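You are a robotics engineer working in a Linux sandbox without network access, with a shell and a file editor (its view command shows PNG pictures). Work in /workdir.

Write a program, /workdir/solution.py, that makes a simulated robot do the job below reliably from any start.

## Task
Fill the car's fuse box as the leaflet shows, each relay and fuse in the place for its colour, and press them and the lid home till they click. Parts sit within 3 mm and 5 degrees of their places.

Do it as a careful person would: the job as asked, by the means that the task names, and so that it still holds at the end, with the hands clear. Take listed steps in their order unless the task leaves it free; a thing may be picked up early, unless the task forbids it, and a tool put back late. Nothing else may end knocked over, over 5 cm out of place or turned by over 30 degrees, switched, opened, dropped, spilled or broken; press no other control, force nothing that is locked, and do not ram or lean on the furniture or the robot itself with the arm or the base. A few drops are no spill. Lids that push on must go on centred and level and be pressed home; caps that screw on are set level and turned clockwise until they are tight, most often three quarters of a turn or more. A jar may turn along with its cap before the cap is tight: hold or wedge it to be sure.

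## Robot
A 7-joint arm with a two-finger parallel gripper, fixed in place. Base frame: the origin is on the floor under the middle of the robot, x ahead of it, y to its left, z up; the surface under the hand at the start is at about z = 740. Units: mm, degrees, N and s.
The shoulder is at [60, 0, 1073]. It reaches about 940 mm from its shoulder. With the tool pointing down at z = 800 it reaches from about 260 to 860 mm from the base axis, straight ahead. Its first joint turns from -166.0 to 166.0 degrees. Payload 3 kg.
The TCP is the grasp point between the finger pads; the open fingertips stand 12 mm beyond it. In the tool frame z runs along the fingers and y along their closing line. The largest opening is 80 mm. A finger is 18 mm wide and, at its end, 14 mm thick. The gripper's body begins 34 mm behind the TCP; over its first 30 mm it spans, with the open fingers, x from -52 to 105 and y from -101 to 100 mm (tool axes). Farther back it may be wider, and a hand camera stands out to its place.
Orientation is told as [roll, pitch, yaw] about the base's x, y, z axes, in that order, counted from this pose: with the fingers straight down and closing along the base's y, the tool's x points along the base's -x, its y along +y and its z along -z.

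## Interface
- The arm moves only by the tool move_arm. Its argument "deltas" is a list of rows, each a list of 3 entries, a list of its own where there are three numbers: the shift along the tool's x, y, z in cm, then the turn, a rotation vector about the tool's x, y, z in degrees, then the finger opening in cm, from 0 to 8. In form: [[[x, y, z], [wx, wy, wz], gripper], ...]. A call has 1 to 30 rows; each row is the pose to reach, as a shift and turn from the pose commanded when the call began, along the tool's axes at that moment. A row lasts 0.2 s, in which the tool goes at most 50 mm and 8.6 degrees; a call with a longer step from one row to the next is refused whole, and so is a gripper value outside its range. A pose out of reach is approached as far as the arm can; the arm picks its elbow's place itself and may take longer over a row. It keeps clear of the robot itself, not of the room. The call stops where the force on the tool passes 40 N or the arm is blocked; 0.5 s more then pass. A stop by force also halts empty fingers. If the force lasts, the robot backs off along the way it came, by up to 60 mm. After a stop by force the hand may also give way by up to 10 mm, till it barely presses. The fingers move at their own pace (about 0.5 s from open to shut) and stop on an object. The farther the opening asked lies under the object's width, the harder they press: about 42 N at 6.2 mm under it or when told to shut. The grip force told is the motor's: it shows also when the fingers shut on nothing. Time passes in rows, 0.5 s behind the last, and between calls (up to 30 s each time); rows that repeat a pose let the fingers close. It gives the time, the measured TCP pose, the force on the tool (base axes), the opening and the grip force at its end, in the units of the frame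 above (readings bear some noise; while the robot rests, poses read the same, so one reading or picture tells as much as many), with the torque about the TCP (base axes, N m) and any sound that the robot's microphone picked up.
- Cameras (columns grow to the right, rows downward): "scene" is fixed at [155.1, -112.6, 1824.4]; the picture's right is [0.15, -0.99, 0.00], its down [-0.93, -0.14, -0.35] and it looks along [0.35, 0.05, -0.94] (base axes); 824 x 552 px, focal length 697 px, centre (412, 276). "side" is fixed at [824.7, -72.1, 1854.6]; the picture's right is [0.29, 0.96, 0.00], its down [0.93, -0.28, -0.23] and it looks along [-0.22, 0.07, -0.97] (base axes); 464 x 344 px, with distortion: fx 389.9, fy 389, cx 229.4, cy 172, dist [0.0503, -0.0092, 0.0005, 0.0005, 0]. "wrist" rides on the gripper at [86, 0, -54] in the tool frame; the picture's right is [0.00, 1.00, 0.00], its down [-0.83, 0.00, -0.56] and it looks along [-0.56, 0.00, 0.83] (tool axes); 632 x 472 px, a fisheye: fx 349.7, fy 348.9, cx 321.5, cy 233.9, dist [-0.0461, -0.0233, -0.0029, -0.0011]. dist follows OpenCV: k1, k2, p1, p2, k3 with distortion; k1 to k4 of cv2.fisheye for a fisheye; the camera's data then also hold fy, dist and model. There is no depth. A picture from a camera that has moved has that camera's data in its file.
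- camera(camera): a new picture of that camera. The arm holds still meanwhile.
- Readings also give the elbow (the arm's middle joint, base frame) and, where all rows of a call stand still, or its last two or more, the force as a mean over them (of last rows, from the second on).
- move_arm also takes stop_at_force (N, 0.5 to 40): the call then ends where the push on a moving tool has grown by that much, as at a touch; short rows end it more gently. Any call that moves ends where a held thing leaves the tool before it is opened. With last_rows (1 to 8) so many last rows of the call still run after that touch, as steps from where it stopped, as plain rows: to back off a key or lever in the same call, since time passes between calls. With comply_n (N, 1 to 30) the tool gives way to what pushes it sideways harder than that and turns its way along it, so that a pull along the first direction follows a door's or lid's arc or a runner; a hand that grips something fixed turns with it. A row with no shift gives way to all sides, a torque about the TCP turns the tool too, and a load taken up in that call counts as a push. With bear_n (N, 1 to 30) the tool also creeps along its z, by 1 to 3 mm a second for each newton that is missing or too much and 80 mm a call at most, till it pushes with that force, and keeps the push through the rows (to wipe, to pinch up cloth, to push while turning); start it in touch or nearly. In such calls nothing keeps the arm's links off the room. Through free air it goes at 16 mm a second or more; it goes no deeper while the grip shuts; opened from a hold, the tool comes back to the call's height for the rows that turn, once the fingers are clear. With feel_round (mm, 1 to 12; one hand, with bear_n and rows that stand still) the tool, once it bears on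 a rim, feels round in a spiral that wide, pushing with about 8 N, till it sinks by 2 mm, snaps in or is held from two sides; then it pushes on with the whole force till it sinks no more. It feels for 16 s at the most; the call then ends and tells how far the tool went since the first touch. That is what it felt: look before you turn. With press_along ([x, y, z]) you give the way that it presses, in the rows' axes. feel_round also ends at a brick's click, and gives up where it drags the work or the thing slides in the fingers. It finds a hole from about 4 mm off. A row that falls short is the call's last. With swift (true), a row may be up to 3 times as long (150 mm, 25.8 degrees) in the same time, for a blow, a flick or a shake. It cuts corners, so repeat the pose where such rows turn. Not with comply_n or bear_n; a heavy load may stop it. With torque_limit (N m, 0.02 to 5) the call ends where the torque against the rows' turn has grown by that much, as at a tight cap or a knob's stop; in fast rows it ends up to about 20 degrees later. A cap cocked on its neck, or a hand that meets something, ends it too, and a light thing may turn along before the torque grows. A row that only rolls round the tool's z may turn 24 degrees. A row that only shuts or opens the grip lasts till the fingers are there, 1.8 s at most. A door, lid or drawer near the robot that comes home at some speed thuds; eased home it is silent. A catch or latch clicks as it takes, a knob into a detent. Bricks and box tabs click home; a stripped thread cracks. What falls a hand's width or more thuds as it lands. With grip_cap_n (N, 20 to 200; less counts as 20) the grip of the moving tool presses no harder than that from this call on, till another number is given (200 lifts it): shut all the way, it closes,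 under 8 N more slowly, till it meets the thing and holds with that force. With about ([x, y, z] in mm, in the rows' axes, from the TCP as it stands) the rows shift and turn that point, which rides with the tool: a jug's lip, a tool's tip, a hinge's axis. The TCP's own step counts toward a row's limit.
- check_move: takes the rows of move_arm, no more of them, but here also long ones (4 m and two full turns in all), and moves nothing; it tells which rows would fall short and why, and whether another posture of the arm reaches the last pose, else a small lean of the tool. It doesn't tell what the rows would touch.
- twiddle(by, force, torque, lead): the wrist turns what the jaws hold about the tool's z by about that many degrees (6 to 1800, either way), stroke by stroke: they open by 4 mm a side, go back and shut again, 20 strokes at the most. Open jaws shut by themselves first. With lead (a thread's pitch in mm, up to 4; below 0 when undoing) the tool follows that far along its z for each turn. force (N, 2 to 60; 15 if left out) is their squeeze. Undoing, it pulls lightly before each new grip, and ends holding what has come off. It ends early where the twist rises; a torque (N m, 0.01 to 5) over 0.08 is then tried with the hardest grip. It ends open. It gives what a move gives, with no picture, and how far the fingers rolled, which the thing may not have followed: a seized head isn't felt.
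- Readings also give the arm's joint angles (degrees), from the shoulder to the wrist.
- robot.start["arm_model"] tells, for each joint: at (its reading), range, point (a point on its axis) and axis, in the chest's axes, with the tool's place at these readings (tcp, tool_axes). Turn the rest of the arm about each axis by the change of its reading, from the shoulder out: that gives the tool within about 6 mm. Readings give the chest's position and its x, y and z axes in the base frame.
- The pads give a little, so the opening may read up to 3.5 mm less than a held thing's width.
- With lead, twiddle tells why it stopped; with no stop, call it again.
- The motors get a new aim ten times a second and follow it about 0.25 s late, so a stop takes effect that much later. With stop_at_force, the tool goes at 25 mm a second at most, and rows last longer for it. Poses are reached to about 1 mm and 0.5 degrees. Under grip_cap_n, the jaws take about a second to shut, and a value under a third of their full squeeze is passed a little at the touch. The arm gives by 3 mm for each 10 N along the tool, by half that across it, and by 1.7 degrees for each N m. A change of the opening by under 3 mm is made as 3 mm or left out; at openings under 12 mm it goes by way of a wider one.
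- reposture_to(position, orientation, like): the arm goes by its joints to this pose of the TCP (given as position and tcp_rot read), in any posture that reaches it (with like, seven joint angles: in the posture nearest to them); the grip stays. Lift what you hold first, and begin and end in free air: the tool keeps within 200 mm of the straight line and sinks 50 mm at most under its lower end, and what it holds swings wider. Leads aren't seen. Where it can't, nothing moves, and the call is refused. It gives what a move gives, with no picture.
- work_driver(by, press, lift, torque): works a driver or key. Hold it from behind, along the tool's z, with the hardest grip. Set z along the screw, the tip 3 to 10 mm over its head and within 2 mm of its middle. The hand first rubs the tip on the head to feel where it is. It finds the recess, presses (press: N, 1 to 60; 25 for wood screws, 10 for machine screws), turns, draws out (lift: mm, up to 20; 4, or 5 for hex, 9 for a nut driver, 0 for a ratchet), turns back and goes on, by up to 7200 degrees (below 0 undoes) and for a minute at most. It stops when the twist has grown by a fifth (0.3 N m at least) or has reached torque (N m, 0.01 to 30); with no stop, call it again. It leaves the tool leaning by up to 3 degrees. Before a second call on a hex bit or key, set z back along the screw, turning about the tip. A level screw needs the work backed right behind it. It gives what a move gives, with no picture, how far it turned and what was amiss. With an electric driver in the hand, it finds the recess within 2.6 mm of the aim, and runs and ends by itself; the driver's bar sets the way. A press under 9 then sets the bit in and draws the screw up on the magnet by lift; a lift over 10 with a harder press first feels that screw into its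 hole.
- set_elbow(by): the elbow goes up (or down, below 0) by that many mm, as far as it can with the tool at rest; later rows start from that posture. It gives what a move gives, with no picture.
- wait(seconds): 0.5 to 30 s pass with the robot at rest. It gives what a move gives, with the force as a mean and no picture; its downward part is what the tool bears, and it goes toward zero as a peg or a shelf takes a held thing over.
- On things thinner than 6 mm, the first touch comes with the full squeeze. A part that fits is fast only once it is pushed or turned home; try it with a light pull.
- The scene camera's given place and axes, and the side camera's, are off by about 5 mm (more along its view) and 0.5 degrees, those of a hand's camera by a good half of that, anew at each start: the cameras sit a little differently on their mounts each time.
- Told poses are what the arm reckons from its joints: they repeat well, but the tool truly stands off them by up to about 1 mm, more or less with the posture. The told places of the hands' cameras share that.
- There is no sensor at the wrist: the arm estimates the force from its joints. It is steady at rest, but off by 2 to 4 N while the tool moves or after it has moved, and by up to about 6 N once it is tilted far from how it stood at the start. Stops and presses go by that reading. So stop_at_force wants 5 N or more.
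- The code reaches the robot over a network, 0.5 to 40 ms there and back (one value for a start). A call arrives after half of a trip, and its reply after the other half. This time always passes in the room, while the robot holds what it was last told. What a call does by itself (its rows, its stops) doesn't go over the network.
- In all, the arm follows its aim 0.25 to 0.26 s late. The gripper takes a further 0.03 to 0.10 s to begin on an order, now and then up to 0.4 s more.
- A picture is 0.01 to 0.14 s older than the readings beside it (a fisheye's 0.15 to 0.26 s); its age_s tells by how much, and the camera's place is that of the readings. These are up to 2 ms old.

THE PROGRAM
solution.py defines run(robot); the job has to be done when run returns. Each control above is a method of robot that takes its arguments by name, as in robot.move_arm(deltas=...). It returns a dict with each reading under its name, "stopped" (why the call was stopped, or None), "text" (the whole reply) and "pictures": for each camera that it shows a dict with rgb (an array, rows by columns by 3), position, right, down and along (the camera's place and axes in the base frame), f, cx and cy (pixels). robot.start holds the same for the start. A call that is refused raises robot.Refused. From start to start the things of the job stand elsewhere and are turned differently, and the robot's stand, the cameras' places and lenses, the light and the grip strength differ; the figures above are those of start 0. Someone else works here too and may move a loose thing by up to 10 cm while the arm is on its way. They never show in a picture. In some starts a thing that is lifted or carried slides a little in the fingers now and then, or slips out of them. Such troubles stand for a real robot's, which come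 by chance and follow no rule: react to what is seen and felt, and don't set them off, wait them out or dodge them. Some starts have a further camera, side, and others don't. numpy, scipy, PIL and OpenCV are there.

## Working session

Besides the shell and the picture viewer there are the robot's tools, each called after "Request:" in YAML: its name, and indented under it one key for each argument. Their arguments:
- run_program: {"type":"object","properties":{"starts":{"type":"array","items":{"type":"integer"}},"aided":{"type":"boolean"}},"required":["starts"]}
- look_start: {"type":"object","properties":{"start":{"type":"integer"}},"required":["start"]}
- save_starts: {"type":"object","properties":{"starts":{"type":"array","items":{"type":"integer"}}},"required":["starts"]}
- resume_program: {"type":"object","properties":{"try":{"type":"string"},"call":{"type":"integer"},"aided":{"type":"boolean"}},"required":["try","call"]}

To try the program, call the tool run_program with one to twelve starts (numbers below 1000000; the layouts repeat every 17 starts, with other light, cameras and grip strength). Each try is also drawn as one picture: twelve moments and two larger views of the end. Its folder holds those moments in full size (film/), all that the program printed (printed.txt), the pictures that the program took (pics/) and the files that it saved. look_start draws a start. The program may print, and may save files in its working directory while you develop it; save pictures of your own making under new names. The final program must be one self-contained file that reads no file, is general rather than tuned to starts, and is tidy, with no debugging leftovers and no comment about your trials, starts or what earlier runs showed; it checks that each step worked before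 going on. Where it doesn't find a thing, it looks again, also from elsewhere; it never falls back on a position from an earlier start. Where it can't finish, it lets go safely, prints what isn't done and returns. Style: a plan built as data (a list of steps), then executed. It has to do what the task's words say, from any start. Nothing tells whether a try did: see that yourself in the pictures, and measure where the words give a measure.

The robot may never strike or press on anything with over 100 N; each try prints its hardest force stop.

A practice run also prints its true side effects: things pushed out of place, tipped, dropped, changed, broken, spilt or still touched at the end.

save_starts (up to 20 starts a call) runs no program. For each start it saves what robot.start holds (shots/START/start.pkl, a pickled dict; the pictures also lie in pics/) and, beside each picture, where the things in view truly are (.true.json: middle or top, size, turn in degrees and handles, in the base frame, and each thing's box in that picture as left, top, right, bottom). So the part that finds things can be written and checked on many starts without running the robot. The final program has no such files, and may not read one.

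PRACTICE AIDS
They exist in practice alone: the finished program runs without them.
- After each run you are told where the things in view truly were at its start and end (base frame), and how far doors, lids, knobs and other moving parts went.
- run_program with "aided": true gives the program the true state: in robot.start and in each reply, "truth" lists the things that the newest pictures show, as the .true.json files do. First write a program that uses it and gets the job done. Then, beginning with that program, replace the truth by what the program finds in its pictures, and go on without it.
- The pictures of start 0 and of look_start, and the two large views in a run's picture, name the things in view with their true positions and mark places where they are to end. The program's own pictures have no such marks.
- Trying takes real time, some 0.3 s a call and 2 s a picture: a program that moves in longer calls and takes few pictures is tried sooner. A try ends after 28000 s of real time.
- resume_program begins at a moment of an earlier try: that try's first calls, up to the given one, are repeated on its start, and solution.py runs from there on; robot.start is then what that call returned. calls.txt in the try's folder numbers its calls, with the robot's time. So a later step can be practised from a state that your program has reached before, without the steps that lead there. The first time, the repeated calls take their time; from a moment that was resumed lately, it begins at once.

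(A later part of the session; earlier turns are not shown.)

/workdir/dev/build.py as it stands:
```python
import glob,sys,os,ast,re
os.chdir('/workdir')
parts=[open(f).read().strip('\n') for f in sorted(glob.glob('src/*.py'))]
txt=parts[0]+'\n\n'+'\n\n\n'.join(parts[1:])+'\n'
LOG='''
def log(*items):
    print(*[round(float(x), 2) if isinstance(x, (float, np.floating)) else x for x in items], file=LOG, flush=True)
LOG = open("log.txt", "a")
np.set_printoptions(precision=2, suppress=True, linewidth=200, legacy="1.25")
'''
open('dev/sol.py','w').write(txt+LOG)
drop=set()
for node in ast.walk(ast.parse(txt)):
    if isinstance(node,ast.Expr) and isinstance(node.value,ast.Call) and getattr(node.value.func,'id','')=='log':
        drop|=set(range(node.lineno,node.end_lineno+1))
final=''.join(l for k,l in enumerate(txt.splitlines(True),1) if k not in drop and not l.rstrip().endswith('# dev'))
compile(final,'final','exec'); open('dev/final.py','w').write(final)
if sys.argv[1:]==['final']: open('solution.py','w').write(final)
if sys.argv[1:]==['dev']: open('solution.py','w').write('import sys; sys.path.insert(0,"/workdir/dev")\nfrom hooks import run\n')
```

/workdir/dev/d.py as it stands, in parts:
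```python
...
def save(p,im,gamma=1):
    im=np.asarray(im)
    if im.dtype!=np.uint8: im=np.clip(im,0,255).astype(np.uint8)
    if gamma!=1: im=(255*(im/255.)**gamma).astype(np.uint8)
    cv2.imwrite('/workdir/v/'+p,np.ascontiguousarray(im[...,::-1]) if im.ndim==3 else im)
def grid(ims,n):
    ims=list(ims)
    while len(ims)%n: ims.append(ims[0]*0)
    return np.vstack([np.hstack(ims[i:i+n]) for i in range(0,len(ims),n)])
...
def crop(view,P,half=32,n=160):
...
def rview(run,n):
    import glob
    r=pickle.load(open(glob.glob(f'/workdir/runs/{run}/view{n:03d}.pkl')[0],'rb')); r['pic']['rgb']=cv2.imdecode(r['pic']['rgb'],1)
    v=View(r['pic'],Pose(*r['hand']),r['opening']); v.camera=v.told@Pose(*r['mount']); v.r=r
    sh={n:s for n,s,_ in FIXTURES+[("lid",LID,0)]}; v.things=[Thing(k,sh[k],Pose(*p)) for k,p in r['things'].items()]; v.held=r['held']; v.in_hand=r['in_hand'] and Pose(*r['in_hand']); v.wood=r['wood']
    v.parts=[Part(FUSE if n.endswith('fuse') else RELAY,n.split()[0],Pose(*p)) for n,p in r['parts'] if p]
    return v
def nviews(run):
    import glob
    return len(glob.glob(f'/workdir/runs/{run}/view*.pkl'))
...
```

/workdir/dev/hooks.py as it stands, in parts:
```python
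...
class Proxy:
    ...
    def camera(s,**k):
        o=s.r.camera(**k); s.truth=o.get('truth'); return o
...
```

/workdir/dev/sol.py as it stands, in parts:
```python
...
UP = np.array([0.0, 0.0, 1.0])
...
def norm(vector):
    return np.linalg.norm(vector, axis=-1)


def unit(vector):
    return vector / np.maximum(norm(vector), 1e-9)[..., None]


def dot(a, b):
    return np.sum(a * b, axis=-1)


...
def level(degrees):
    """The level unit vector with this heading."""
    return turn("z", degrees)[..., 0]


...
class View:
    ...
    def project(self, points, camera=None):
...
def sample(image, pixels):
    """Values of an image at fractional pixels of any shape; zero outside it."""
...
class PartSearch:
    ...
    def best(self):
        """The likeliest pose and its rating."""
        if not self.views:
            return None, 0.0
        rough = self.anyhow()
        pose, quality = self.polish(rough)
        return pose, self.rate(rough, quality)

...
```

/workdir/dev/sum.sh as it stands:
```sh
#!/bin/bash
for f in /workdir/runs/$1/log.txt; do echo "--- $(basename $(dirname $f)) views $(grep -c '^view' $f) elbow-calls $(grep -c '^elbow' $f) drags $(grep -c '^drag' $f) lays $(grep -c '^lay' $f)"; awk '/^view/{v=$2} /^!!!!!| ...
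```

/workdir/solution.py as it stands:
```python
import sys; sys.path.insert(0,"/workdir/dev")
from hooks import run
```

Request:
run_program:
  starts: [123456,23,1013,1008]

```text
start 123456: the program ran to its end; ended at 1158 s after 946 calls; force stops 0; side effects: none; picture: runs/054_start123456/film.png
truly, at the start (base frame, mm): fuse box middle [578.0, 398.0, 765.0], turned 41.0 degrees; blue fuse middle [395.0, 679.0, 767.0], turned -46.0 degrees; orange fuse middle [380.0, 608.0, 767.0], turned -46.0 degrees; yellow fuse middle [451.0, 621.0, 767.0], turned -46.0 degrees; green fuse middle [324.0, 666.0, 767.0], turned -46.0 degrees; yellow fuse middle [338.0, 741.0, 748.0], turned 132.0 degrees; red fuse middle [421.0, 725.0, 747.0], turned 8.0 degrees; green fuse middle [423.0, 650.0, 767.0], turned -46.0 degrees; orange fuse middle [481.0, 659.0, 747.0], turned 44.0 degrees; white relay middle [695.0, 109.0, 750.0], turned -78.0 degrees; black relay middle [594.0, 236.0, 750.0], turned 135.0 degrees; blue relay middle [698.0, 234.0, 768.0], turned -48.0 degrees; black relay middle [761.0, 50.0, 750.0], turned 108.0 degrees; green relay middle [732.0, 197.0, 768.0], turned -48.0 degrees; clear lid middle [817.0, 275.0, 780.0], turned -48.0 degrees; fuse stand middle [387.0, 644.0, 751.0], turned -46.0 degrees
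truly, at the end (base frame, mm): fuse box middle [577.0, 398.0, 765.0], turned 41.0 degrees; blue fuse middle [538.0, 332.0, 789.0], turned 41.0 degrees; orange fuse middle [554.0, 345.0, 789.0], turned 41.0 degrees; yellow fuse middle [570.0, 359.0, 789.0], turned 41.0 degrees; green fuse middle [632.0, 415.0, 789.0], turned 41.0 degrees; yellow fuse middle [601.0, 386.0, 789.0], turned 41.0 degrees; red fuse middle [617.0, 401.0, 789.0], turned 41.0 degrees; green fuse middle [585.0, 373.0, 789.0], turned 41.0 degrees; orange fuse middle [649.0, 428.0, 789.0], turned 41.0 degrees; white relay middle [505.0, 377.0, 793.0], turned 41.0 degrees; black relay middle [582.0, 444.0, 793.0], turned 41.0 degrees; blue relay middle [556.0, 422.0, 793.0], turned 41.0 degrees; black relay middle [531.0, 399.0, 793.0], turned 41.0 degrees; green relay middle [608.0, 466.0, 793.0], turned 41.0 degrees; clear lid middle [577.0, 398.0, 804.0], turned -139.0 degrees; fuse box leaflet middle [770.0, 634.0, 873.0], turned -52.0 degrees
Done.

start 23: the program ran to its end; ended at 1364 s after 1053 calls; force stops 0; side effects: none; picture: runs/054_start23/film.png
truly, at the start (base frame, mm): fuse box middle [603.0, 415.0, 765.0], turned -65.0 degrees; blue fuse middle [491.0, 532.0, 749.0], turned -45.0 degrees; orange fuse middle [511.0, 625.0, 744.0], turned 122.0 degrees; yellow fuse middle [477.0, 576.0, 767.0], turned -45.0 degrees; green fuse middle [294.0, 616.0, 747.0], turned 131.0 degrees; yellow fuse middle [457.0, 496.0, 749.0], turned -47.0 degrees; red fuse middle [392.0, 661.0, 767.0], turned -45.0 degrees; green fuse middle [499.0, 670.0, 744.0], turned 22.0 degrees; orange fuse middle [435.0, 534.0, 767.0], turned -45.0 degrees; white relay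 middle [747.0, 100.0, 750.0], turned -17.0 degrees; black relay middle [633.0, 206.0, 750.0], turned 133.0 degrees; blue relay middle [738.0, 201.0, 768.0], turned -47.0 degrees; black relay middle [825.0, 36.0, 750.0], turned 65.0 degrees; green relay middle [772.0, 165.0, 768.0], turned -47.0 degrees; clear lid middle [923.0, 227.0, 780.0], turned -8.0 degrees; fuse stand middle [414.0, 597.0, 751.0], turned -45.0 degrees
truly, at the end (base frame, mm): fuse box middle [603.0, 415.0, 765.0], turned -64.0 degrees; blue fuse middle [549.0, 471.0, 789.0], turned -64.0 degrees; orange fuse middle [613.0, 338.0, 789.0], turned -64.0 degrees; yellow fuse middle [568.0, 433.0, 789.0], turned -64.0 degrees; green fuse middle [577.0, 414.0, 789.0], turned -64.0 degrees; yellow fuse middle [586.0, 395.0, 789.0], turned -64.0 degrees; red fuse middle [595.0, 376.0, 789.0], turned -64.0 degrees; green fuse middle [604.0, 357.0, 789.0], turned 116.0 degrees; orange fuse middle [559.0, 452.0, 789.0], turned -64.0 degrees; white relay middle [603.0, 490.0, 793.0], turned -64.0 degrees; black relay middle [646.0, 398.0, 792.0], turned -64.0 degrees; blue relay middle [632.0, 429.0, 792.0], turned -64.0 degrees; black relay middle [617.0, 459.0, 793.0], turned -64.0 degrees; green relay middle [661.0, 367.0, 792.0], turned -64.0 degrees; clear lid middle [603.0, 415.0, 804.0], turned 116.0 degrees; fuse box leaflet middle [793.0, 626.0, 873.0], turned -39.0 degrees
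Done.

start 1013: the program ran to its end; ended at 1491 s after 1136 calls; force stops 0; side effects: none; picture: runs/054_start1013/film.png
truly, at the start (base frame, mm): fuse box middle [605.0, -130.0, 765.0], turned -90.0 degrees; blue fuse middle [708.0, 246.0, 744.0], turned -9.0 degrees; orange fuse middle [585.0, 110.0, 767.0], turned -90.0 degrees; yellow fuse middle [642.0, 24.0, 747.0], turned -151.0 degrees; green fuse middle [713.0, 157.0, 744.0], turned -158.0 degrees; yellow fuse middle [708.0, 64.0, 744.0], turned -123.0 degrees; red fuse middle [576.0, 22.0, 744.0], turned 144.0 degrees; green fuse middle [537.0, 185.0, 749.0], turned 178.0 degrees; orange fuse middle [585.0, 70.0, 767.0], turned -90.0 degrees; white relay middle [515.0, -560.0, 750.0], turned 102.0 degrees; black relay middle [555.0, -315.0, 768.0], turned -90.0 degrees; blue relay middle [702.0, -297.0, 758.0], turned 73.0 degrees; black relay middle [484.0, -479.0, 750.0], turned 178.0 degrees; green relay middle [749.0, -381.0, 754.0], turned 0.0 degrees; clear lid middle [718.0, -490.0, 779.0], turned 16.0 degrees
truly, at the end (base frame, mm): fuse box middle [605.0, -130.0, 765.0], turned -90.0 degrees; blue fuse middle [581.0, -56.0, 789.0], turned -90.0 degrees; orange fuse middle [581.0, -203.0, 789.0], turned -90.0 degrees; yellow fuse middle [581.0, -140.0, 789.0], turned -90.0 degrees; green fuse middle [581.0, -119.0, 789.0], turned -90.0 degrees; yellow fuse middle [581.0, -98.0, 789.0], turned -90.0 degrees; red fuse middle [581.0, -161.0, 789.0], turned -90.0 degrees; green fuse middle [581.0, -182.0, 789.0], turned -90.0 degrees; orange fuse middle [581.0, -77.0, 789.0], turned -90.0 degrees; white relay middle [637.0, -62.0, 793.0], turned -90.0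 degrees; black relay middle [637.0, -164.0, 792.0], turned -90.0 degrees; blue relay middle [637.0, -130.0, 792.0], turned -90.0 degrees; black relay middle [637.0, -96.0, 792.0], turned -90.0 degrees; green relay middle [637.0, -198.0, 792.0], turned -90.0 degrees; clear lid middle [605.0, -130.0, 804.0], turned 90.0 degrees; fuse box leaflet middle [899.0, -72.0, 873.0], turned -103.0 degrees
Done.

start 1008: the program ran to its end; ended at 1516 s after 1176 calls; force stops 0; side effects: none; picture: runs/054_start1008/film.png
truly, at the start (base frame, mm): fuse box middle [414.0, 513.0, 765.0], turned -45.0 degrees; blue fuse middle [179.0, 791.0, 747.0], turned 135.0 degrees; orange fuse middle [315.0, 765.0, 744.0], turned 52.0 degrees; yellow fuse middle [215.0, 822.0, 751.0], turned 154.0 degrees; green fuse middle [201.0, 630.0, 747.0], turned -137.0 degrees; yellow fuse middle [202.0, 696.0, 767.0], turned -45.0 degrees; red fuse middle [216.0, 767.0, 767.0], turned -45.0 degrees; green fuse middle [355.0, 716.0, 744.0], turned 175.0 degrees; orange fuse middle [103.0, 541.0, 744.0], turned 113.0 degrees; white relay middle [722.0, 230.0, 756.0], turned -56.0 degrees; black relay middle [466.0, 324.0, 750.0], turned 127.0 degrees; blue relay middle [542.0, 413.0, 758.0], turned 128.0 degrees; black relay middle [605.0, 184.0, 754.0], turned -135.0 degrees; green relay middle [580.0, 276.0, 768.0], turned -45.0 degrees; clear lid middle [661.0, 357.0, 780.0], turned -45.0 degrees; fuse stand middle [237.0, 704.0, 751.0], turned -45.0 degrees
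truly, at the end (base frame, mm): fuse box middle [414.0, 513.0, 765.0], turned -45.0 degrees; blue fuse middle [345.0, 547.0, 789.0], turned -45.0 degrees; orange fuse middle [448.0, 444.0, 789.0], turned -45.0 degrees; yellow fuse middle [404.0, 488.0, 789.0], turned -45.0 degrees; green fuse middle [389.0, 503.0, 789.0], turned -45.0 degrees; yellow fuse middle [374.0, 518.0, 789.0], turned -45.0 degrees; red fuse middle [419.0, 474.0, 789.0], turned -45.0 degrees; green fuse middle [434.0, 458.0, 789.0], turned -45.0 degrees; orange fuse middle [360.0, 533.0, 789.0], turned -45.0 degrees; white relay middle [388.0, 583.0, 792.0], turned -45.0 degrees; black relay middle [460.0, 511.0, 792.0], turned -45.0 degrees; blue relay middle [436.0, 535.0, 793.0], turned -45.0 degrees; black relay middle [412.0, 559.0, 792.0], turned -45.0 degrees; green relay middle [484.0, 487.0, 793.0], turned 135.0 degrees; clear lid middle [414.0, 513.0, 804.0], turned -45.0 degrees; fuse box leaflet middle [607.0, 719.0, 873.0], turned -35.0 degrees
Done.
```

```bash
cd /workdir; for f in runs/054*; do echo == $f; grep -E "^(found|mount)" $f/log.txt | cut -c1-120; done; bash dev/sum.sh '054*'; ls runs/054_start23 | grep -v "^view" | head -20; ls runs/054_start23/pics | head -5
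```

```text
== runs/054_start1008
found box [412.81 510.23 740.  ] 135.29 0.38
found fuse stand [237.25 697.66 740.  ] 135.46 0.59
found relay stand [628.8 327.8 740. ] -44.55 0.46
mount [ 2.42  1.8  -3.37] [-0.14 -0.06  0.33] 11
found box [413.31 513.13 740.  ] -44.98 0.71
found fuse stand [236.66 703.9  740.  ] 134.99 0.73
found relay stand [632.62 329.46 740.  ] -45.0 0.72
mount [ 2.42  2.05 -3.56] [-0.12 -0.06  0.33] 11
found lid [660.8  357.72 747.54] 134.93 [-0.  0.  1.] [0.6]
found box [413.29 513.06 740.  ] -45.0 0.67
found fuse stand [227.64 696.65 740.  ] 139.76 0.79
found relay stand [632.55 329.67 740.  ] -45.01 0.84
mount [ 1.99  1.94 -3.54] [-0.13 -0.02  0.34] 11
found box [413.43 513.19 740.  ] -44.98 0.65
found fuse stand [227.54 696.62 740.  ] 139.77 0.71
found relay stand [632.72 329.58 740.  ] -45.05 0.8
mount [ 1.99  1.94 -3.54] [-0.13 -0.02  0.34] 11
found lid [252.15 352.05 740.36] 120.13 [-0.01 -0.    1.  ] [0.64]
== runs/054_start1013
found box [ 599.24 -131.88  740.  ] -89.44 0.37
found fuse stand [607.96  76.48 740.  ] 90.55 0.34
found relay stand [ 626.92 -414.22  740.  ] -89.41 0.54
mount [3.98 3.86 6.33] [ 0.07 -0.22  0.44] 7
found box [ 604.8  -130.23  740.  ] -89.95 0.65
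found fuse stand [614.88 129.67 740.  ] 90.11 0.63
found relay stand [ 630.15 -415.25  740.  ] -90.03 0.66
mount [4.15 4.06 6.44] [ 0.11 -0.23  0.42] 11
found box [ 604.85 -130.27  740.  ] -89.97 0.65
found fuse stand [614.78 129.61 740.  ] 90.03 0.62
found relay stand [ 630.14 -415.22  740.  ] -90.02 0.66
mount [4.09 4.19 6.3 ] [ 0.13 -0.23  0.42] 15
found lid [ 716.69 -488.66  745.57] 15.81 [-0.03  0.05  1.  ] [0.55]
== runs/054_start123456
found box [577.24 391.73 740.  ] -138.59 0.36
found fuse stand [391.05 630.73 740.  ] 133.99 0.49
found relay stand [779.35 239.48 740.  ] -47.6 0.49
mount [ 6.98  0.68 -6.07] [-0.37 -0.03  0.08] 11
found box [578.  396.8 740. ] 41.16 0.74
found fuse stand [388.07 642.31 740.  ] 134.17 0.74
found relay stand [787.56 246.1  740.  ] -47.6 0.77
mount [ 6.94  0.85 -6.19] [-0.35 -0.03  0.08] 11
found lid [817.17 273.13 747.76] 132.34 [-0.  0.  1.] [0.62]
== runs/054_start23
found box [601.7 409.5 740. ] -64.1 0.47
found fuse stand [412.07 588.76 740.  ] 135.61 0.51
found relay stand [821.21 212.06 740.  ] -46.17 0.47
mount [2.07 1.51 0.88] [-0.29  0.34  0.35] 11
found box [602.86 415.63 740.  ] -64.43 0.67
found fuse stand [413.42 597.9  740.  ] 135.05 0.63
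found relay stand [826.74 217.07 740.  ] -46.69 0.69
mount [2.07 1.51 0.88] [-0.28  0.34  0.35] 11
found lid [922.35 227.48 747.04] 172.24 [-0.    0.01  1.  ] [0.56]
--- 054_start1008 views 119 elbow-calls 0 drags 3 lays 10
52: the fuse stand is not where it was [105.1 749.5 827.9] [-0.1 1.1 0. ] -45.69
--- 054_start1013 views 113 elbow-calls 0 drags 0 lays 10
77: put down [435.4 299.2 757.7]
87: the arm stopped on its way (stopped in row 2: the held thing left the tool; the commanded pose is now the 
--- 054_start123456 views 88 elbow-calls 0 drags 0 lays 6
--- 054_start23 views 104 elbow-calls 0 drags 1 lays 8
39: the black relay did not click [645.5 397.9 828.9] [0.4 1.1 1. ] -12.87
53: the blue fuse was not where it had been [575.3 590.8 953.1] [1. 1. 1.] -30.62
calls.txt
film
film.png
log.txt
pics
printed.txt
solution.py
world011.pkl
000_scene.json
000_scene.png
000_side.json
000_side.png
000_wrist.json
```

```bash
cd /workdir/dev; cat > leaf.py <<'EOF'
from d import *
L={'054_start123456':(770,634,873,-52),'054_start23':(793,626,873,-39),'054_start1013':(899,-72,873,-103),'054_start1008':(607,719,873,-35)}
ims=[]
for run,(x,y,z,yaw) in L.items():
    P=np.array([x,y,z],float); best=[]
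    for n in range(nviews(run)):
        v=rview(run,n); u=level(yaw)
        pts=P+np.array([[a*90*u[0],a*90*u[1],b*90] for a in(-1,1) for b in(-1,1)]+[[0,0,0]])
        s=(sample(v.clear,v.project(pts))>0).sum(); d=unit(P-v.camera.p)
        best.append((s+abs(dot(d,level(yaw+90)))*300/norm(P-v.camera.p),n))
    v=rview(run,max(best)[1]); im,_=crop(v,P,half=150,n=420)
    up=np.cross(np.cross(unit(P-v.camera.p),UP),unit(P-v.camera.p)); r=np.cross(unit(P-v.camera.p),UP)
    a=(np.arange(420)+.5)/420*300-150
    im=cv2.remap(v.rgb,v.project(P+a[None,:,None]*unit(r)-a[:,None,None]*unit(up)).astype(np.float32),None,cv2.INTER_CUBIC)
    cv2.putText(im,run,(3,14),0,.5,(255,0,255),1); ims.append(im)
save('a.png',grid(ims,2),.8)
EOF
python3 leaf.py
```

```text
(no output)
```

View /workdir/v/a.png

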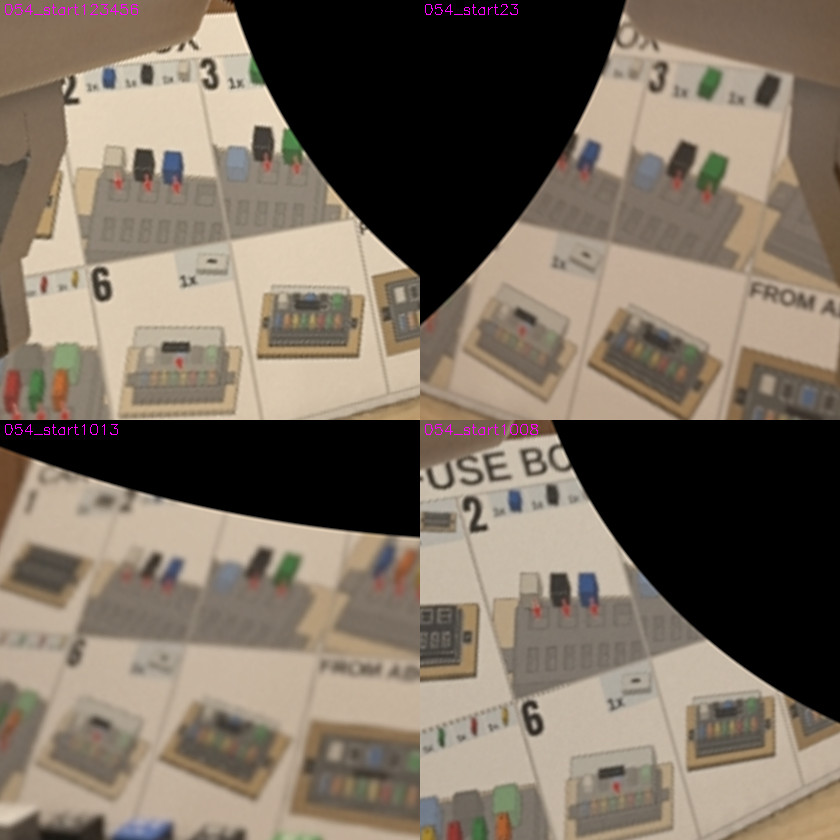

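```bash
cd /workdir; python3 dev/build.py final; cp solution.py dev/final_055.py; diff dev/final_039.py solution.py; grep -nE "log\(|open\(|pickle|truth|import " solution.py | grep -v "np.log"; awk 'length>120' solution.py | wc -l; python3 -m pyflakes solution.py 2>&1 | head
```

```text
537c537
< def fit_mount(things, views, mount, spans=(7, 5, 3.5, 2.5, 1.8, 1.2)):
---
> def fit_mount(things, views, mount, spans=(16, 13, 10, 8, 6, 5, 3.5, 2.5, 1.8, 1.2)):
1710,1712c1710,1718
<     def find_things(self, views, middle):
<         """The box and the stands, as far as the pictures show them."""
<         found = {}
---
>     def look_round(self, places, aside):
>         """Pictures of these places from above, beginning at the nearer end of the row."""
>         backward = bool(azimuth(self.arm.aim.p) > azimuth(np.mean(places, axis=0)))
>         places = sorted(places, key=azimuth, reverse=backward)
>         return [self.look_down(place, azimuth(place) + aside) for place in places]
> 
>     def fit_fixtures(self, views, middle):
>         """The best fits of the box and the stands with their qualities, and those of them that are credible."""
>         fits, found = {}, {}
1717a1724
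>             fits[thing := Thing(name, shape, pose)] = quality
1719c1726,1746
<                 found[name] = Thing(name, shape, pose)
---
>                 found[name] = thing
>         return fits, found
> 
>     def find_fixtures(self, views, rounds, middle, aside):
>         """Find the box and the stands and fit the camera's mount on them by turns, until they all fit well."""
>         circled, swings = [], cycle(((-55, 10, 75, 140), (140, 75, 10, -55)))
>         for wider in (True, False, True, True, False):
>             if wider:
>                 views += self.look_round(rounds.pop(0), aside)
>             fits, found = self.fit_fixtures(views, middle)
>             stands = [thing.pose.p for thing in found.values()
>                       if thing.shape is not BOX and all(norm(thing.pose.p - place) > 160 for place in circled)]
>             for place in sorted(stands, key=lambda place: norm(place - self.arm.aim.p)):
>                 views += [self.look_down(place, azimuth(place) + swing + aside / 2) for swing in next(swings)]
>             circled += stands
>             if likely := [thing for thing, quality in fits.items() if quality > 0.24]:
>                 self.mount = fit_mount(likely, views, self.mount)
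>             if not stands and min(fits.values()) > 0.5:
>                 break
>         if "box" not in found:
>             raise Missing("the box is nowhere to be seen")
1739,1749c1766,1767
<         views, found = [], {}
< 
<         def look_round():
<             places = sorted(rounds.pop(0), key=azimuth, reverse=bool(azimuth(self.arm.aim.p) > bearing))
<             views.extend([self.look_down(place, azimuth(place) + aside) for place in places])
< 
<         while rounds and len(found) < len(FIXTURES):
<             look_round()
<             found = self.find_things(views, SHOULDER + 580 * level(bearing))
<         if "box" not in found:
<             raise Missing("the box is nowhere to be seen")
---
>         views = []
>         found = self.find_fixtures(views, rounds, SHOULDER + 580 * level(bearing), aside)
1751,1758d1768
<         stands = sorted((thing.pose.p for thing in fixtures[1:]), key=lambda place: norm(place - self.arm.aim.p))
<         for place, swings in zip(stands, ((-55, 10, 75, 140), (140, 75, 10, -55))):
<             views += [self.look_down(place, azimuth(place) + swing + aside / 2) for swing in swings]
<         self.mount = fit_mount(fixtures, views, self.mount)
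<         box = found["box"]
<         ways_round = [flat_pose(*box.pose.p[:2], box.pose.yaw + flip) for flip in (0, 180)]
<         box.pose, _ = max((fit_shape(BOX, pose, views, ON_TABLE) for pose in ways_round), key=lambda fit: fit[1])
<         self.mount = fit_mount(fixtures, views, self.mount, (2.5, 1.8, 1.2))
1763c1773
<             look_round()
---
>             views += self.look_round(rounds.pop(0), aside)
1770,1771c1780,1781
<             while rounds:
<                 look_round()
---
>             for places in rounds:
>                 views += self.look_round(places, aside)
2:from contextlib import contextmanager, suppress
3:from copy import copy
4:from dataclasses import dataclass, replace
5:from itertools import cycle, product
7:import cv2
8:import numpy as np
9:from scipy import fft, ndimage, optimize
10:from scipy.spatial.transform import Rotation
653:# Each colour as a stretch in the plane of log(red / green) and log(blue / green), both taken
0
python3.13: No module named pyflakes
```

Request:
run_program:
  starts: [3009,3010,3011,3012,3013,3014,3015,3016,3017]

```text
start 3009: the program ran to its end; ended at 1403 s after 1107 calls; force stops 0; side effects: none; picture: runs/055_start3009/film.png
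truly, at the start (base frame, mm): fuse box middle [605.0, 20.0, 765.0], turned -90.0 degrees; blue fuse middle [695.0, 279.0, 748.0], turned -3.0 degrees; orange fuse middle [456.0, 261.0, 744.0], turned -33.0 degrees; yellow fuse middle [645.0, 220.0, 767.0], turned -90.0 degrees; green fuse middle [524.0, 241.0, 744.0], turned -141.0 degrees; yellow fuse middle [585.0, 300.0, 767.0], turned -90.0 degrees; red fuse middle [645.0, 340.0, 767.0], turned -90.0 degrees; green fuse middle [695.0, 383.0, 744.0], turned 170.0 degrees; orange fuse middle [459.0, 173.0, 744.0], turned 27.0 degrees; white relay middle [489.0, -332.0, 750.0], turned -16.0 degrees; black relay middle [555.0, -165.0, 768.0], turned -90.0 degrees; blue relay middle [733.0, -133.0, 756.0], turned 68.0 degrees; black relay middle [498.0, -380.0, 750.0], turned 162.0 degrees; green relay middle [555.0, -265.0, 768.0], turned -90.0 degrees; clear lid middle [713.0, -335.0, 777.0], turned -127.0 degrees; fuse stand middle [615.0, 280.0, 751.0], turned -90.0 degrees
truly, at the end (base frame, mm): fuse box middle [605.0, 20.0, 765.0], turned -90.0 degrees; blue fuse middle [581.0, 93.0, 790.0], turned -90.0 degrees; orange fuse middle [581.0, 72.0, 789.0], turned -90.0 degrees; yellow fuse middle [581.0, 9.0, 789.0], turned -90.0 degrees; green fuse middle [581.0, 30.0, 789.0], turned -90.0 degrees; yellow fuse middle [581.0, 51.0, 789.0], turned -90.0 degrees; red fuse middle [581.0, -12.0, 789.0], turned -90.0 degrees; green fuse middle [581.0, -33.0, 789.0], turned -90.0 degrees; orange fuse middle [581.0, -54.0, 789.0], turned -90.0 degrees; white relay middle [637.0, 88.0, 792.0], turned -90.0 degrees; black relay middle [637.0, 54.0, 793.0], turned -90.0 degrees; blue relay middle [637.0, 20.0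, 793.0], turned -90.0 degrees; black relay middle [637.0, -14.0, 792.0], turned -90.0 degrees; green relay middle [637.0, -48.0, 792.0], turned -90.0 degrees; clear lid middle [605.0, 20.0, 804.0], turned -90.0 degrees; fuse box leaflet middle [881.0, 18.0, 873.0], turned -94.0 degrees
Done.

start 3010: the program ran to its end; ended at 1856 s after 1414 calls; force stops 0; side effects: none; picture: runs/055_start3010/film.png
truly, at the start (base frame, mm): fuse box middle [491.0, 397.0, 765.0], turned 26.0 degrees; blue fuse middle [285.0, 506.0, 744.0], turned -170.0 degrees; orange fuse middle [215.0, 630.0, 744.0], turned -145.0 degrees; yellow fuse middle [370.0, 479.0, 747.0], turned -65.0 degrees; green fuse middle [279.0, 619.0, 767.0], turned -45.0 degrees; yellow fuse middle [364.0, 708.0, 744.0], turned 115.0 degrees; red fuse middle [473.0, 567.0, 744.0], turned -29.0 degrees; green fuse middle [411.0, 651.0, 744.0], turned -177.0 degrees; orange fuse middle [364.0, 534.0, 767.0], turned -45.0 degrees; white relay middle [734.0, 26.0, 750.0], turned -26.0 degrees; black relay middle [564.0, 232.0, 750.0], turned 94.0 degrees; blue relay middle [683.0, 345.0, 758.0], turned 136.0 degrees; black relay middle [674.0, 93.0, 750.0], turned 99.0 degrees; green relay middle [688.0, 175.0, 768.0], turned -44.0 degrees; clear lid middle [843.0, 243.0, 780.0], turned -150.0 degrees; relay stand middle [740.0, 229.0, 750.0], turned -44.0 degrees
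truly, at the end (base frame, mm): fuse box middle [478.0, 345.0, 765.0], turned 26.0 degrees; blue fuse middle [422.0, 292.0, 790.0], turned 26.0 degrees; orange fuse middle [554.0, 357.0, 789.0], turned 26.0 degrees; yellow fuse middle [460.0, 310.0, 789.0], turned 26.0 degrees; green fuse middle [479.0, 319.0, 789.0], turned 26.0 degrees; yellow fuse middle [498.0, 329.0, 789.0], turned 26.0 degrees; red fuse middle [516.0, 338.0, 789.0], turned 26.0 degrees; green fuse middle [536.0, 347.0, 789.0], turned 26.0 degrees; orange fuse middle [441.0, 301.0, 789.0], turned 26.0 degrees; white relay middle [403.0, 344.0, 792.0], turned 26.0 degrees; black relay middle [494.0, 389.0, 793.0], turned 26.0 degrees; blue relay middle [464.0, 374.0, 793.0], turned 26.0 degrees; black relay middle [433.0, 359.0, 792.0], turned 26.0 degrees; green relay middle [525.0, 404.0, 793.0], turned 26.0 degrees; clear lid middle [478.0, 345.0, 804.0], turned -154.0 degrees; relay stand middle [740.0, 229.0, 750.0], turned -44.0 degrees
Done.

start 3011: the program ran to its end; ended at 1306 s after 1004 calls; force stops 1, the hardest at 40 N; side effects: none; picture: runs/055_start3011/film.png
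truly, at the start (base frame, mm): fuse box middle [578.0, 398.0, 765.0], turned 41.0 degrees; blue fuse middle [395.0, 679.0, 767.0], turned -46.0 degrees; orange fuse middle [380.0, 608.0, 767.0], turned -46.0 degrees; yellow fuse middle [451.0, 621.0, 767.0], turned -46.0 degrees; green fuse middle [324.0, 666.0, 767.0], turned -46.0 degrees; yellow fuse middle [338.0, 741.0, 748.0], turned 132.0 degrees; red fuse middle [421.0, 725.0, 747.0], turned 8.0 degrees; green fuse middle [423.0, 650.0, 767.0], turned -46.0 degrees; orange fuse middle [481.0, 659.0, 747.0], turned 44.0 degrees; white relay middle [695.0, 109.0, 750.0], turned -78.0 degrees; black relay middle [594.0, 236.0, 750.0], turned 135.0 degrees; blue relay middle [698.0, 234.0, 768.0], turned -48.0 degrees; black relay middle [761.0, 50.0, 750.0], turned 108.0 degrees; green relay middle [732.0, 197.0, 768.0], turned -48.0 degrees; clear lid middle [817.0, 275.0, 780.0], turned -48.0 degrees; fuse stand middle [387.0, 644.0, 751.0], turned -46.0 degrees
truly, at the end (base frame, mm): fuse box middle [578.0, 398.0, 765.0], turned 41.0 degrees; blue fuse middle [538.0, 331.0, 789.0], turned 41.0 degrees; orange fuse middle [554.0, 345.0, 789.0], turned 41.0 degrees; yellow fuse middle [570.0, 359.0, 789.0], turned 41.0 degrees; green fuse middle [586.0, 373.0, 789.0], turned 41.0 degrees; yellow fuse middle [601.0, 387.0, 789.0], turned 41.0 degrees; red fuse middle [617.0, 401.0, 789.0], turned 41.0 degrees; green fuse middle [633.0, 415.0, 789.0], turned 41.0 degrees; orange fuse middle [649.0, 429.0, 789.0], turned 41.0 degrees; white relay middle [505.0, 378.0, 793.0], turned 41.0 degrees; black relay middle [582.0, 445.0, 793.0], turned 41.0 degrees; blue relay middle [557.0, 422.0, 792.0],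 turned 41.0 degrees; black relay middle [531.0, 400.0, 793.0], turned 41.0 degrees; green relay middle [608.0, 467.0, 792.0], turned 41.0 degrees; clear lid middle [578.0, 398.0, 804.0], turned -139.0 degrees; fuse box leaflet middle [770.0, 634.0, 873.0], turned -52.0 degrees
Done.

start 3012: the program ran to its end; ended at 1336 s after 1028 calls; force stops 0; side effects: none; picture: runs/055_start3012/film.png
truly, at the start (base frame, mm): fuse box middle [605.0, -130.0, 765.0], turned -90.0 degrees; blue fuse middle [533.0, 223.0, 744.0], turned -81.0 degrees; orange fuse middle [638.0, 23.0, 744.0], turned 80.0 degrees; yellow fuse middle [645.0, 70.0, 767.0], turned -90.0 degrees; green fuse middle [699.0, 46.0, 744.0], turned -113.0 degrees; yellow fuse middle [585.0, 150.0, 767.0], turned -90.0 degrees; red fuse middle [645.0, 190.0, 767.0], turned -90.0 degrees; green fuse middle [602.0, 242.0, 744.0], turned -41.0 degrees; orange fuse middle [532.0, 130.0, 744.0], turned -112.0 degrees; white relay middle [555.0, -465.0, 768.0], turned -90.0 degrees; black relay middle [546.0, -276.0, 750.0], turned -5.0 degrees; blue relay middle [663.0, -283.0, 756.0], turned 90.0 degrees; black relay middle [468.0, -499.0, 750.0], turned 165.0 degrees; green relay middle [555.0, -415.0, 768.0], turned -90.0 degrees; clear lid middle [691.0, -479.0, 780.0], turned -122.0 degrees; fuse stand middle [615.0, 130.0, 751.0], turned -90.0 degrees
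truly, at the end (base frame, mm): fuse box middle [605.0, -130.0, 765.0], turned -90.0 degrees; blue fuse middle [581.0, -56.0, 789.0], turned -90.0 degrees; orange fuse middle [581.0, -203.0, 789.0], turned -90.0 degrees; yellow fuse middle [581.0, -98.0, 789.0], turned -90.0 degrees; green fuse middle [581.0, -119.0, 789.0], turned -90.0 degrees; yellow fuse middle [581.0, -140.0, 789.0], turned -90.0 degrees; red fuse middle [581.0, -161.0, 789.0], turned -90.0 degrees; green fuse middle [581.0, -182.0, 789.0], turned -90.0 degrees; orange fuse middle [580.0, -77.0, 789.0], turned -90.0 degrees; white relay middle [637.0, -62.0, 792.0], turned -90.0 degrees; black relay middle [637.0, -164.0, 792.0], turned -90.0 degrees; blue relay middle [637.0, -130.0, 792.0], turned -90.0 degrees; black relay middle [637.0, -96.0, 793.0], turned -90.0 degrees; green relay middle [637.0, -198.0, 793.0], turned -90.0 degrees; clear lid middle [605.0, -130.0, 804.0], turned 90.0 degrees; fuse box leaflet middle [894.0, -126.0, 873.0], turned -97.0 degrees
Done.

start 3013: the program ran to its end; ended at 1592 s after 1167 calls; force stops 0; side effects: none; picture: runs/055_start3013/film.png
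truly, at the start (base frame, mm): fuse box middle [459.0, 528.0, 765.0], turned -117.0 degrees; blue fuse middle [315.0, 739.0, 767.0], turned -45.0 degrees; orange fuse middle [238.0, 661.0, 747.0], turned -146.0 degrees; yellow fuse middle [406.0, 716.0, 747.0], turned -141.0 degrees; green fuse middle [376.0, 766.0, 744.0], turned -176.0 degrees; yellow fuse middle [231.0, 774.0, 749.0], turned 143.0 degrees; red fuse middle [197.0, 683.0, 744.0], turned 19.0 degrees; green fuse middle [338.0, 611.0, 768.0], turned -135.0 degrees; orange fuse middle [381.0, 634.0, 749.0], turned -45.0 degrees; white relay middle [752.0, 238.0, 758.0], turned -40.0 degrees; black relay middle [555.0, 378.0, 750.0], turned 29.0 degrees; blue relay middle [647.0, 457.0, 756.0], turned 135.0 degrees; black relay middle [728.0, 151.0, 750.0], turned 142.0 degrees; green relay middle [651.0, 276.0, 768.0], turned -45.0 degrees; clear lid middle [812.0, 354.0, 779.0], turned 160.0 degrees; fuse stand middle [308.0, 704.0, 751.0], turned -45.0 degrees
truly, at the end (base frame, mm): fuse box middle [459.0, 528.0, 765.0], turned -117.0 degrees; blue fuse middle [471.0, 605.0, 789.0], turned -117.0 degrees; orange fuse middle [462.0, 586.0, 789.0], turned -117.0 degrees; yellow fuse middle [433.0, 530.0, 789.0], turned 63.0 degrees; green fuse middle [442.0, 549.0, 789.0], turned -117.0 degrees; yellow fuse middle [452.0, 567.0, 789.0], turned -117.0 degrees; red fuse middle [423.0, 511.0, 789.0], turned -117.0 degrees; green fuse middle [414.0, 492.0, 789.0], turned -117.0 degrees; orange fuse middle [404.0, 474.0, 789.0], turned -117.0 degrees; white relay middle [518.0, 574.0, 793.0], turned -117.0 degrees; black relay middle [471.0, 483.0, 793.0], turned -117.0 degrees; blue relay middle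 [487.0, 514.0, 793.0], turned -117.0 degrees; black relay middle [503.0, 544.0, 793.0], turned -117.0 degrees; green relay middle [456.0, 453.0, 792.0], turned -117.0 degrees; clear lid middle [459.0, 528.0, 804.0], turned 63.0 degrees; fuse stand middle [307.0, 709.0, 751.0], turned -45.0 degrees
Done.

start 3014: the program ran to its end; ended at 1471 s after 1117 calls; force stops 0; side effects: none; picture: runs/055_start3014/film.png
truly, at the start (base frame, mm): fuse box middle [414.0, 513.0, 765.0], turned -45.0 degrees; blue fuse middle [179.0, 791.0, 747.0], turned 135.0 degrees; orange fuse middle [315.0, 765.0, 744.0], turned 52.0 degrees; yellow fuse middle [215.0, 822.0, 751.0], turned 154.0 degrees; green fuse middle [201.0, 630.0, 747.0], turned -137.0 degrees; yellow fuse middle [202.0, 697.0, 767.0], turned -45.0 degrees; red fuse middle [216.0, 767.0, 767.0], turned -45.0 degrees; green fuse middle [355.0, 716.0, 744.0], turned 175.0 degrees; orange fuse middle [103.0, 541.0, 744.0], turned 113.0 degrees; white relay middle [722.0, 230.0, 756.0], turned -56.0 degrees; black relay middle [466.0, 324.0, 750.0], turned 127.0 degrees; blue relay middle [542.0, 413.0, 758.0], turned 128.0 degrees; black relay middle [605.0, 184.0, 754.0], turned -135.0 degrees; green relay middle [580.0, 276.0, 768.0], turned -45.0 degrees; clear lid middle [661.0, 357.0, 780.0], turned -45.0 degrees; fuse stand middle [237.0, 704.0, 751.0], turned -45.0 degrees
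truly, at the end (base frame, mm): fuse box middle [414.0, 513.0, 765.0], turned -45.0 degrees; blue fuse middle [345.0, 548.0, 789.0], turned -45.0 degrees; orange fuse middle [449.0, 444.0, 789.0], turned -45.0 degrees; yellow fuse middle [404.0, 488.0, 789.0], turned -45.0 degrees; green fuse middle [389.0, 503.0, 789.0], turned -45.0 degrees; yellow fuse middle [374.0, 518.0, 789.0], turned -45.0 degrees; red fuse middle [419.0, 473.0, 790.0], turned -45.0 degrees; green fuse middle [434.0, 459.0, 789.0], turned -45.0 degrees; orange fuse middle [360.0, 533.0, 789.0], turned -45.0 degrees; white relay middle [388.0, 584.0, 793.0], turned -45.0 degrees; black relay middle [461.0, 512.0, 792.0], turned -45.0 degrees; blue relay middle [436.0, 535.0, 792.0], turned -45.0 degrees; black relay middle [412.0, 559.0, 793.0], turned -45.0 degrees; green relay middle [484.0, 487.0, 793.0], turned 135.0 degrees; clear lid middle [414.0, 513.0, 804.0], turned -45.0 degrees; fuse box leaflet middle [607.0, 719.0, 873.0], turned -35.0 degrees
Done.

start 3015: the program ran to its end; ended at 1306 s after 1008 calls; force stops 0; side effects: none; picture: runs/055_start3015/film.png
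truly, at the start (base frame, mm): fuse box middle [603.0, 415.0, 765.0], turned -64.0 degrees; blue fuse middle [491.0, 532.0, 749.0], turned -45.0 degrees; orange fuse middle [511.0, 625.0, 744.0], turned 122.0 degrees; yellow fuse middle [477.0, 576.0, 767.0], turned -45.0 degrees; green fuse middle [294.0, 616.0, 747.0], turned 131.0 degrees; yellow fuse middle [457.0, 496.0, 749.0], turned -47.0 degrees; red fuse middle [392.0, 661.0, 767.0], turned -45.0 degrees; green fuse middle [499.0, 670.0, 744.0], turned 22.0 degrees; orange fuse middle [435.0, 534.0, 767.0], turned -45.0 degrees; white relay middle [747.0, 100.0, 750.0], turned -17.0 degrees; black relay middle [633.0, 206.0, 750.0], turned 133.0 degrees; blue relay middle [738.0, 201.0, 768.0], turned -47.0 degrees; black relay middle [825.0, 36.0, 750.0], turned 65.0 degrees; green relay middle [772.0, 165.0, 768.0], turned -47.0 degrees; clear lid middle [923.0, 227.0, 780.0], turned -8.0 degrees
truly, at the end (base frame, mm): fuse box middle [603.0, 415.0, 765.0], turned -65.0 degrees; blue fuse middle [550.0, 471.0, 789.0], turned -65.0 degrees; orange fuse middle [613.0, 338.0, 789.0], turned -65.0 degrees; yellow fuse middle [568.0, 433.0, 789.0], turned -65.0 degrees; green fuse middle [577.0, 414.0, 789.0], turned -65.0 degrees; yellow fuse middle [586.0, 395.0, 789.0], turned -65.0 degrees; red fuse middle [595.0, 376.0, 789.0], turned -65.0 degrees; green fuse middle [604.0, 357.0, 789.0], turned 115.0 degrees; orange fuse middle [559.0, 452.0, 789.0], turned -65.0 degrees; white relay middle [603.0, 490.0, 793.0], turned -65.0 degrees; black relay middle [617.0, 459.0, 792.0], turned -65.0 degrees; blue relay middle [632.0, 429.0, 792.0], turned -65.0 degrees; black relay middle [647.0, 398.0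, 793.0], turned -65.0 degrees; green relay middle [661.0, 367.0, 793.0], turned -65.0 degrees; clear lid middle [603.0, 415.0, 804.0], turned 115.0 degrees; fuse box leaflet middle [793.0, 626.0, 873.0], turned -39.0 degrees
Done.

start 3016: the program ran to its end; ended at 1341 s after 1029 calls; force stops 0; side effects: none; picture: runs/055_start3016/film.png
truly, at the start (base frame, mm): fuse box middle [665.0, 66.0, 765.0], turned -90.0 degrees; blue fuse middle [680.0, 226.0, 748.0], turned -78.0 degrees; orange fuse middle [651.0, 450.0, 744.0], turned 75.0 degrees; yellow fuse middle [586.0, 390.0, 767.0], turned -87.0 degrees; green fuse middle [564.0, 462.0, 744.0], turned 62.0 degrees; yellow fuse middle [557.0, 225.0, 750.0], turned -49.0 degrees; red fuse middle [645.0, 390.0, 767.0], turned -90.0 degrees; green fuse middle [487.0, 364.0, 744.0], turned 121.0 degrees; orange fuse middle [696.0, 273.0, 744.0], turned 97.0 degrees; white relay middle [479.0, -285.0, 750.0], turned -42.0 degrees; black relay middle [555.0, -115.0, 768.0], turned -90.0 degrees; blue relay middle [555.0, -165.0, 768.0], turned -90.0 degrees; black relay middle [502.0, -344.0, 750.0], turned -40.0 degrees; green relay middle [695.0, -81.0, 755.0], turned 94.0 degrees; clear lid middle [699.0, -315.0, 777.0], turned -130.0 degrees; relay stand middle [630.0, -215.0, 750.0], turned -90.0 degrees
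truly, at the end (base frame, mm): fuse box middle [665.0, 66.0, 765.0], turned -90.0 degrees; blue fuse middle [641.0, 140.0, 789.0], turned -90.0 degrees; orange fuse middle [641.0, 119.0, 789.0], turned -90.0 degrees; yellow fuse middle [641.0, 98.0, 789.0], turned -90.0 degrees; green fuse middle [641.0, 77.0, 789.0], turned -90.0 degrees; yellow fuse middle [641.0, 56.0, 789.0], turned -90.0 degrees; red fuse middle [640.0, 35.0, 789.0], turned -90.0 degrees; green fuse middle [640.0, 14.0, 789.0], turned -90.0 degrees; orange fuse middle [640.0, -7.0, 789.0], turned -90.0 degrees; white relay middle [697.0, 134.0, 792.0], turned -90.0 degrees; black relay middle [697.0, 32.0, 792.0], turned -90.0 degrees; blue relay middle [697.0, 66.0, 792.0], turned -90.0 degrees; black relay middle [697.0, 100.0, 792.0], turned -90.0 degrees; green relay middle [697.0, -2.0, 793.0], turned -90.0 degrees; clear lid middle [665.0, 66.0, 804.0], turned -90.0 degrees; fuse box leaflet middle [888.0, 53.0, 873.0], turned -97.0 degrees
Done.

start 3017: the program ran to its end; ended at 1332 s after 1025 calls; force stops 0; side effects: none; picture: runs/055_start3017/film.png
truly, at the start (base frame, mm): fuse box middle [605.0, -80.0, 765.0], turned -90.0 degrees; blue fuse middle [556.0, 285.0, 748.0], turned 91.0 degrees; orange fuse middle [581.0, 64.0, 744.0], turned -155.0 degrees; yellow fuse middle [660.0, 71.0, 744.0], turned -4.0 degrees; green fuse middle [610.0, 285.0, 747.0], turned 85.0 degrees; yellow fuse middle [701.0, 154.0, 744.0], turned -95.0 degrees; red fuse middle [649.0, 282.0, 749.0], turned 90.0 degrees; green fuse middle [645.0, 160.0, 767.0], turned -90.0 degrees; orange fuse middle [716.0, 231.0, 744.0], turned 67.0 degrees; white relay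 middle [612.0, -504.0, 752.0], turned -94.0 degrees; black relay middle [549.0, -225.0, 752.0], turned 86.0 degrees; blue relay middle [555.0, -315.0, 768.0], turned -90.0 degrees; black relay middle [505.0, -488.0, 750.0], turned -13.0 degrees; green relay middle [555.0, -365.0, 768.0], turned -90.0 degrees; clear lid middle [670.0, -365.0, 780.0], turned -90.0 degrees; fuse stand middle [615.0, 180.0, 751.0], turned -90.0 degrees
truly, at the end (base frame, mm): fuse box middle [605.0, -80.0, 765.0], turned -90.0 degrees; blue fuse middle [581.0, -6.0, 789.0], turned -90.0 degrees; orange fuse middle [581.0, -153.0, 789.0], turned -90.0 degrees; yellow fuse middle [581.0, -48.0, 789.0], turned -90.0 degrees; green fuse middle [581.0, -132.0, 789.0], turned -90.0 degrees; yellow fuse middle [581.0, -90.0, 789.0], turned -90.0 degrees; red fuse middle [581.0, -111.0, 789.0], turned -90.0 degrees; green fuse middle [581.0, -69.0, 789.0], turned -90.0 degrees; orange fuse middle [581.0, -27.0, 789.0], turned -90.0 degrees; white relay middle [637.0, -12.0, 792.0], turned -90.0 degrees; black relay middle [637.0, -114.0, 793.0], turned -90.0 degrees; blue relay middle [637.0, -80.0, 792.0], turned -90.0 degrees; black relay middle [637.0, -46.0, 793.0], turned -90.0 degrees; green relay middle [637.0, -148.0, 792.0], turned -90.0 degrees; clear lid middle [605.0, -80.0, 804.0], turned 90.0 degrees; fuse box leaflet middle [883.0, 16.0, 873.0], turned -94.0 degrees
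Done.
```

```bash
cd /workdir; ls runs/055_start3010 runs/055_start3010/film; ls runs/055_start3010/pics | wc -l; ls runs/055_start3010/pics | sed -n 1,24p | tr '\n' ' '; echo; head -5 runs/055_start3010/calls.txt | cut -c1-200; grep -n -i "40\.\|force" runs/055_start3011/calls.txt | grep -i "stop" | grep -v "stop_at_force" | head -5 | cut -c1-300; cat dev/presses.py | head -40
```

```text
runs/055_start3010:
calls.txt
film
film.png
pics
printed.txt
solution.py

runs/055_start3010/film:
00_0s.png
01_64s.png
02_111s.png
03_177s.png
04_271s.png
05_425s.png
06_681s.png
07_840s.png
08_1036s.png
09_1277s.png
10_1569s.png
11_1856s.png
298
000_scene.json 000_scene.png 000_side.json 000_side.png 000_wrist.json 000_wrist.png 002_scene.json 002_scene.png 006_wrist.json 006_wrist.png 010_wrist.json 010_wrist.png 013_wrist.json 013_wrist.png 017_wrist.json 017_wrist.png 020_wrist.json 020_wrist.png 024_wrist.json 024_wrist.png 029_wrist.json 029_wrist.png 033_wrist.json 033_wrist.png 
1 1.0 s move_arm
2 1.0 s camera
3 2.5 s move_arm
4 4.3 s move_arm
5 5.0 s move_arm
import re,sys,glob,numpy as np
num=lambda s:[float(x) for x in re.findall(r'-?\d+\.?\d*',s)]
for f in [f for a in sys.argv[1].split(',') for f in sorted(glob.glob(f'/workdir/runs/{a}/log.txt'))]:
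    cur=None
    for l in open(f):
        if l.startswith('box '): yaw=np.radians(num(l)[0]); R=np.array([[np.cos(yaw),np.sin(yaw)],[-np.sin(yaw),np.cos(yaw)]])
        if l.startswith('  held'): held=num(l)
        if l.startswith('insert'): cur=[' '.join(l.split()[1:3]),num(l)[:3],[]]
        elif l.startswith('close'): cur=['lid x',[0,0,0],[]]
        elif l.startswith('    push') and cur: cur[2].append(num(l))
        elif l.startswith('  press') and cur:
            p=np.array(cur[2]); ok='snap' in l or 'click' in l
            if sys.argv[2] in cur[0] and len(p):
                k=np.argmin(abs(p[:,2]-4.5)); print(f.split('/')[3][-2:],cur[0][:5],'OK' if ok else 'XX',f'p{cur[1][1]:.0f} hy{held[2]:.1f}','at4',(R@p[k,:2]).round(1),'end',(R@p[-1,:2]).round(1),' '.join(f'{r[2]:.1f}/{r[5]:.0f}' for r in p[:11] if r[5]>3 or r[2]<5))
            cur=None
```

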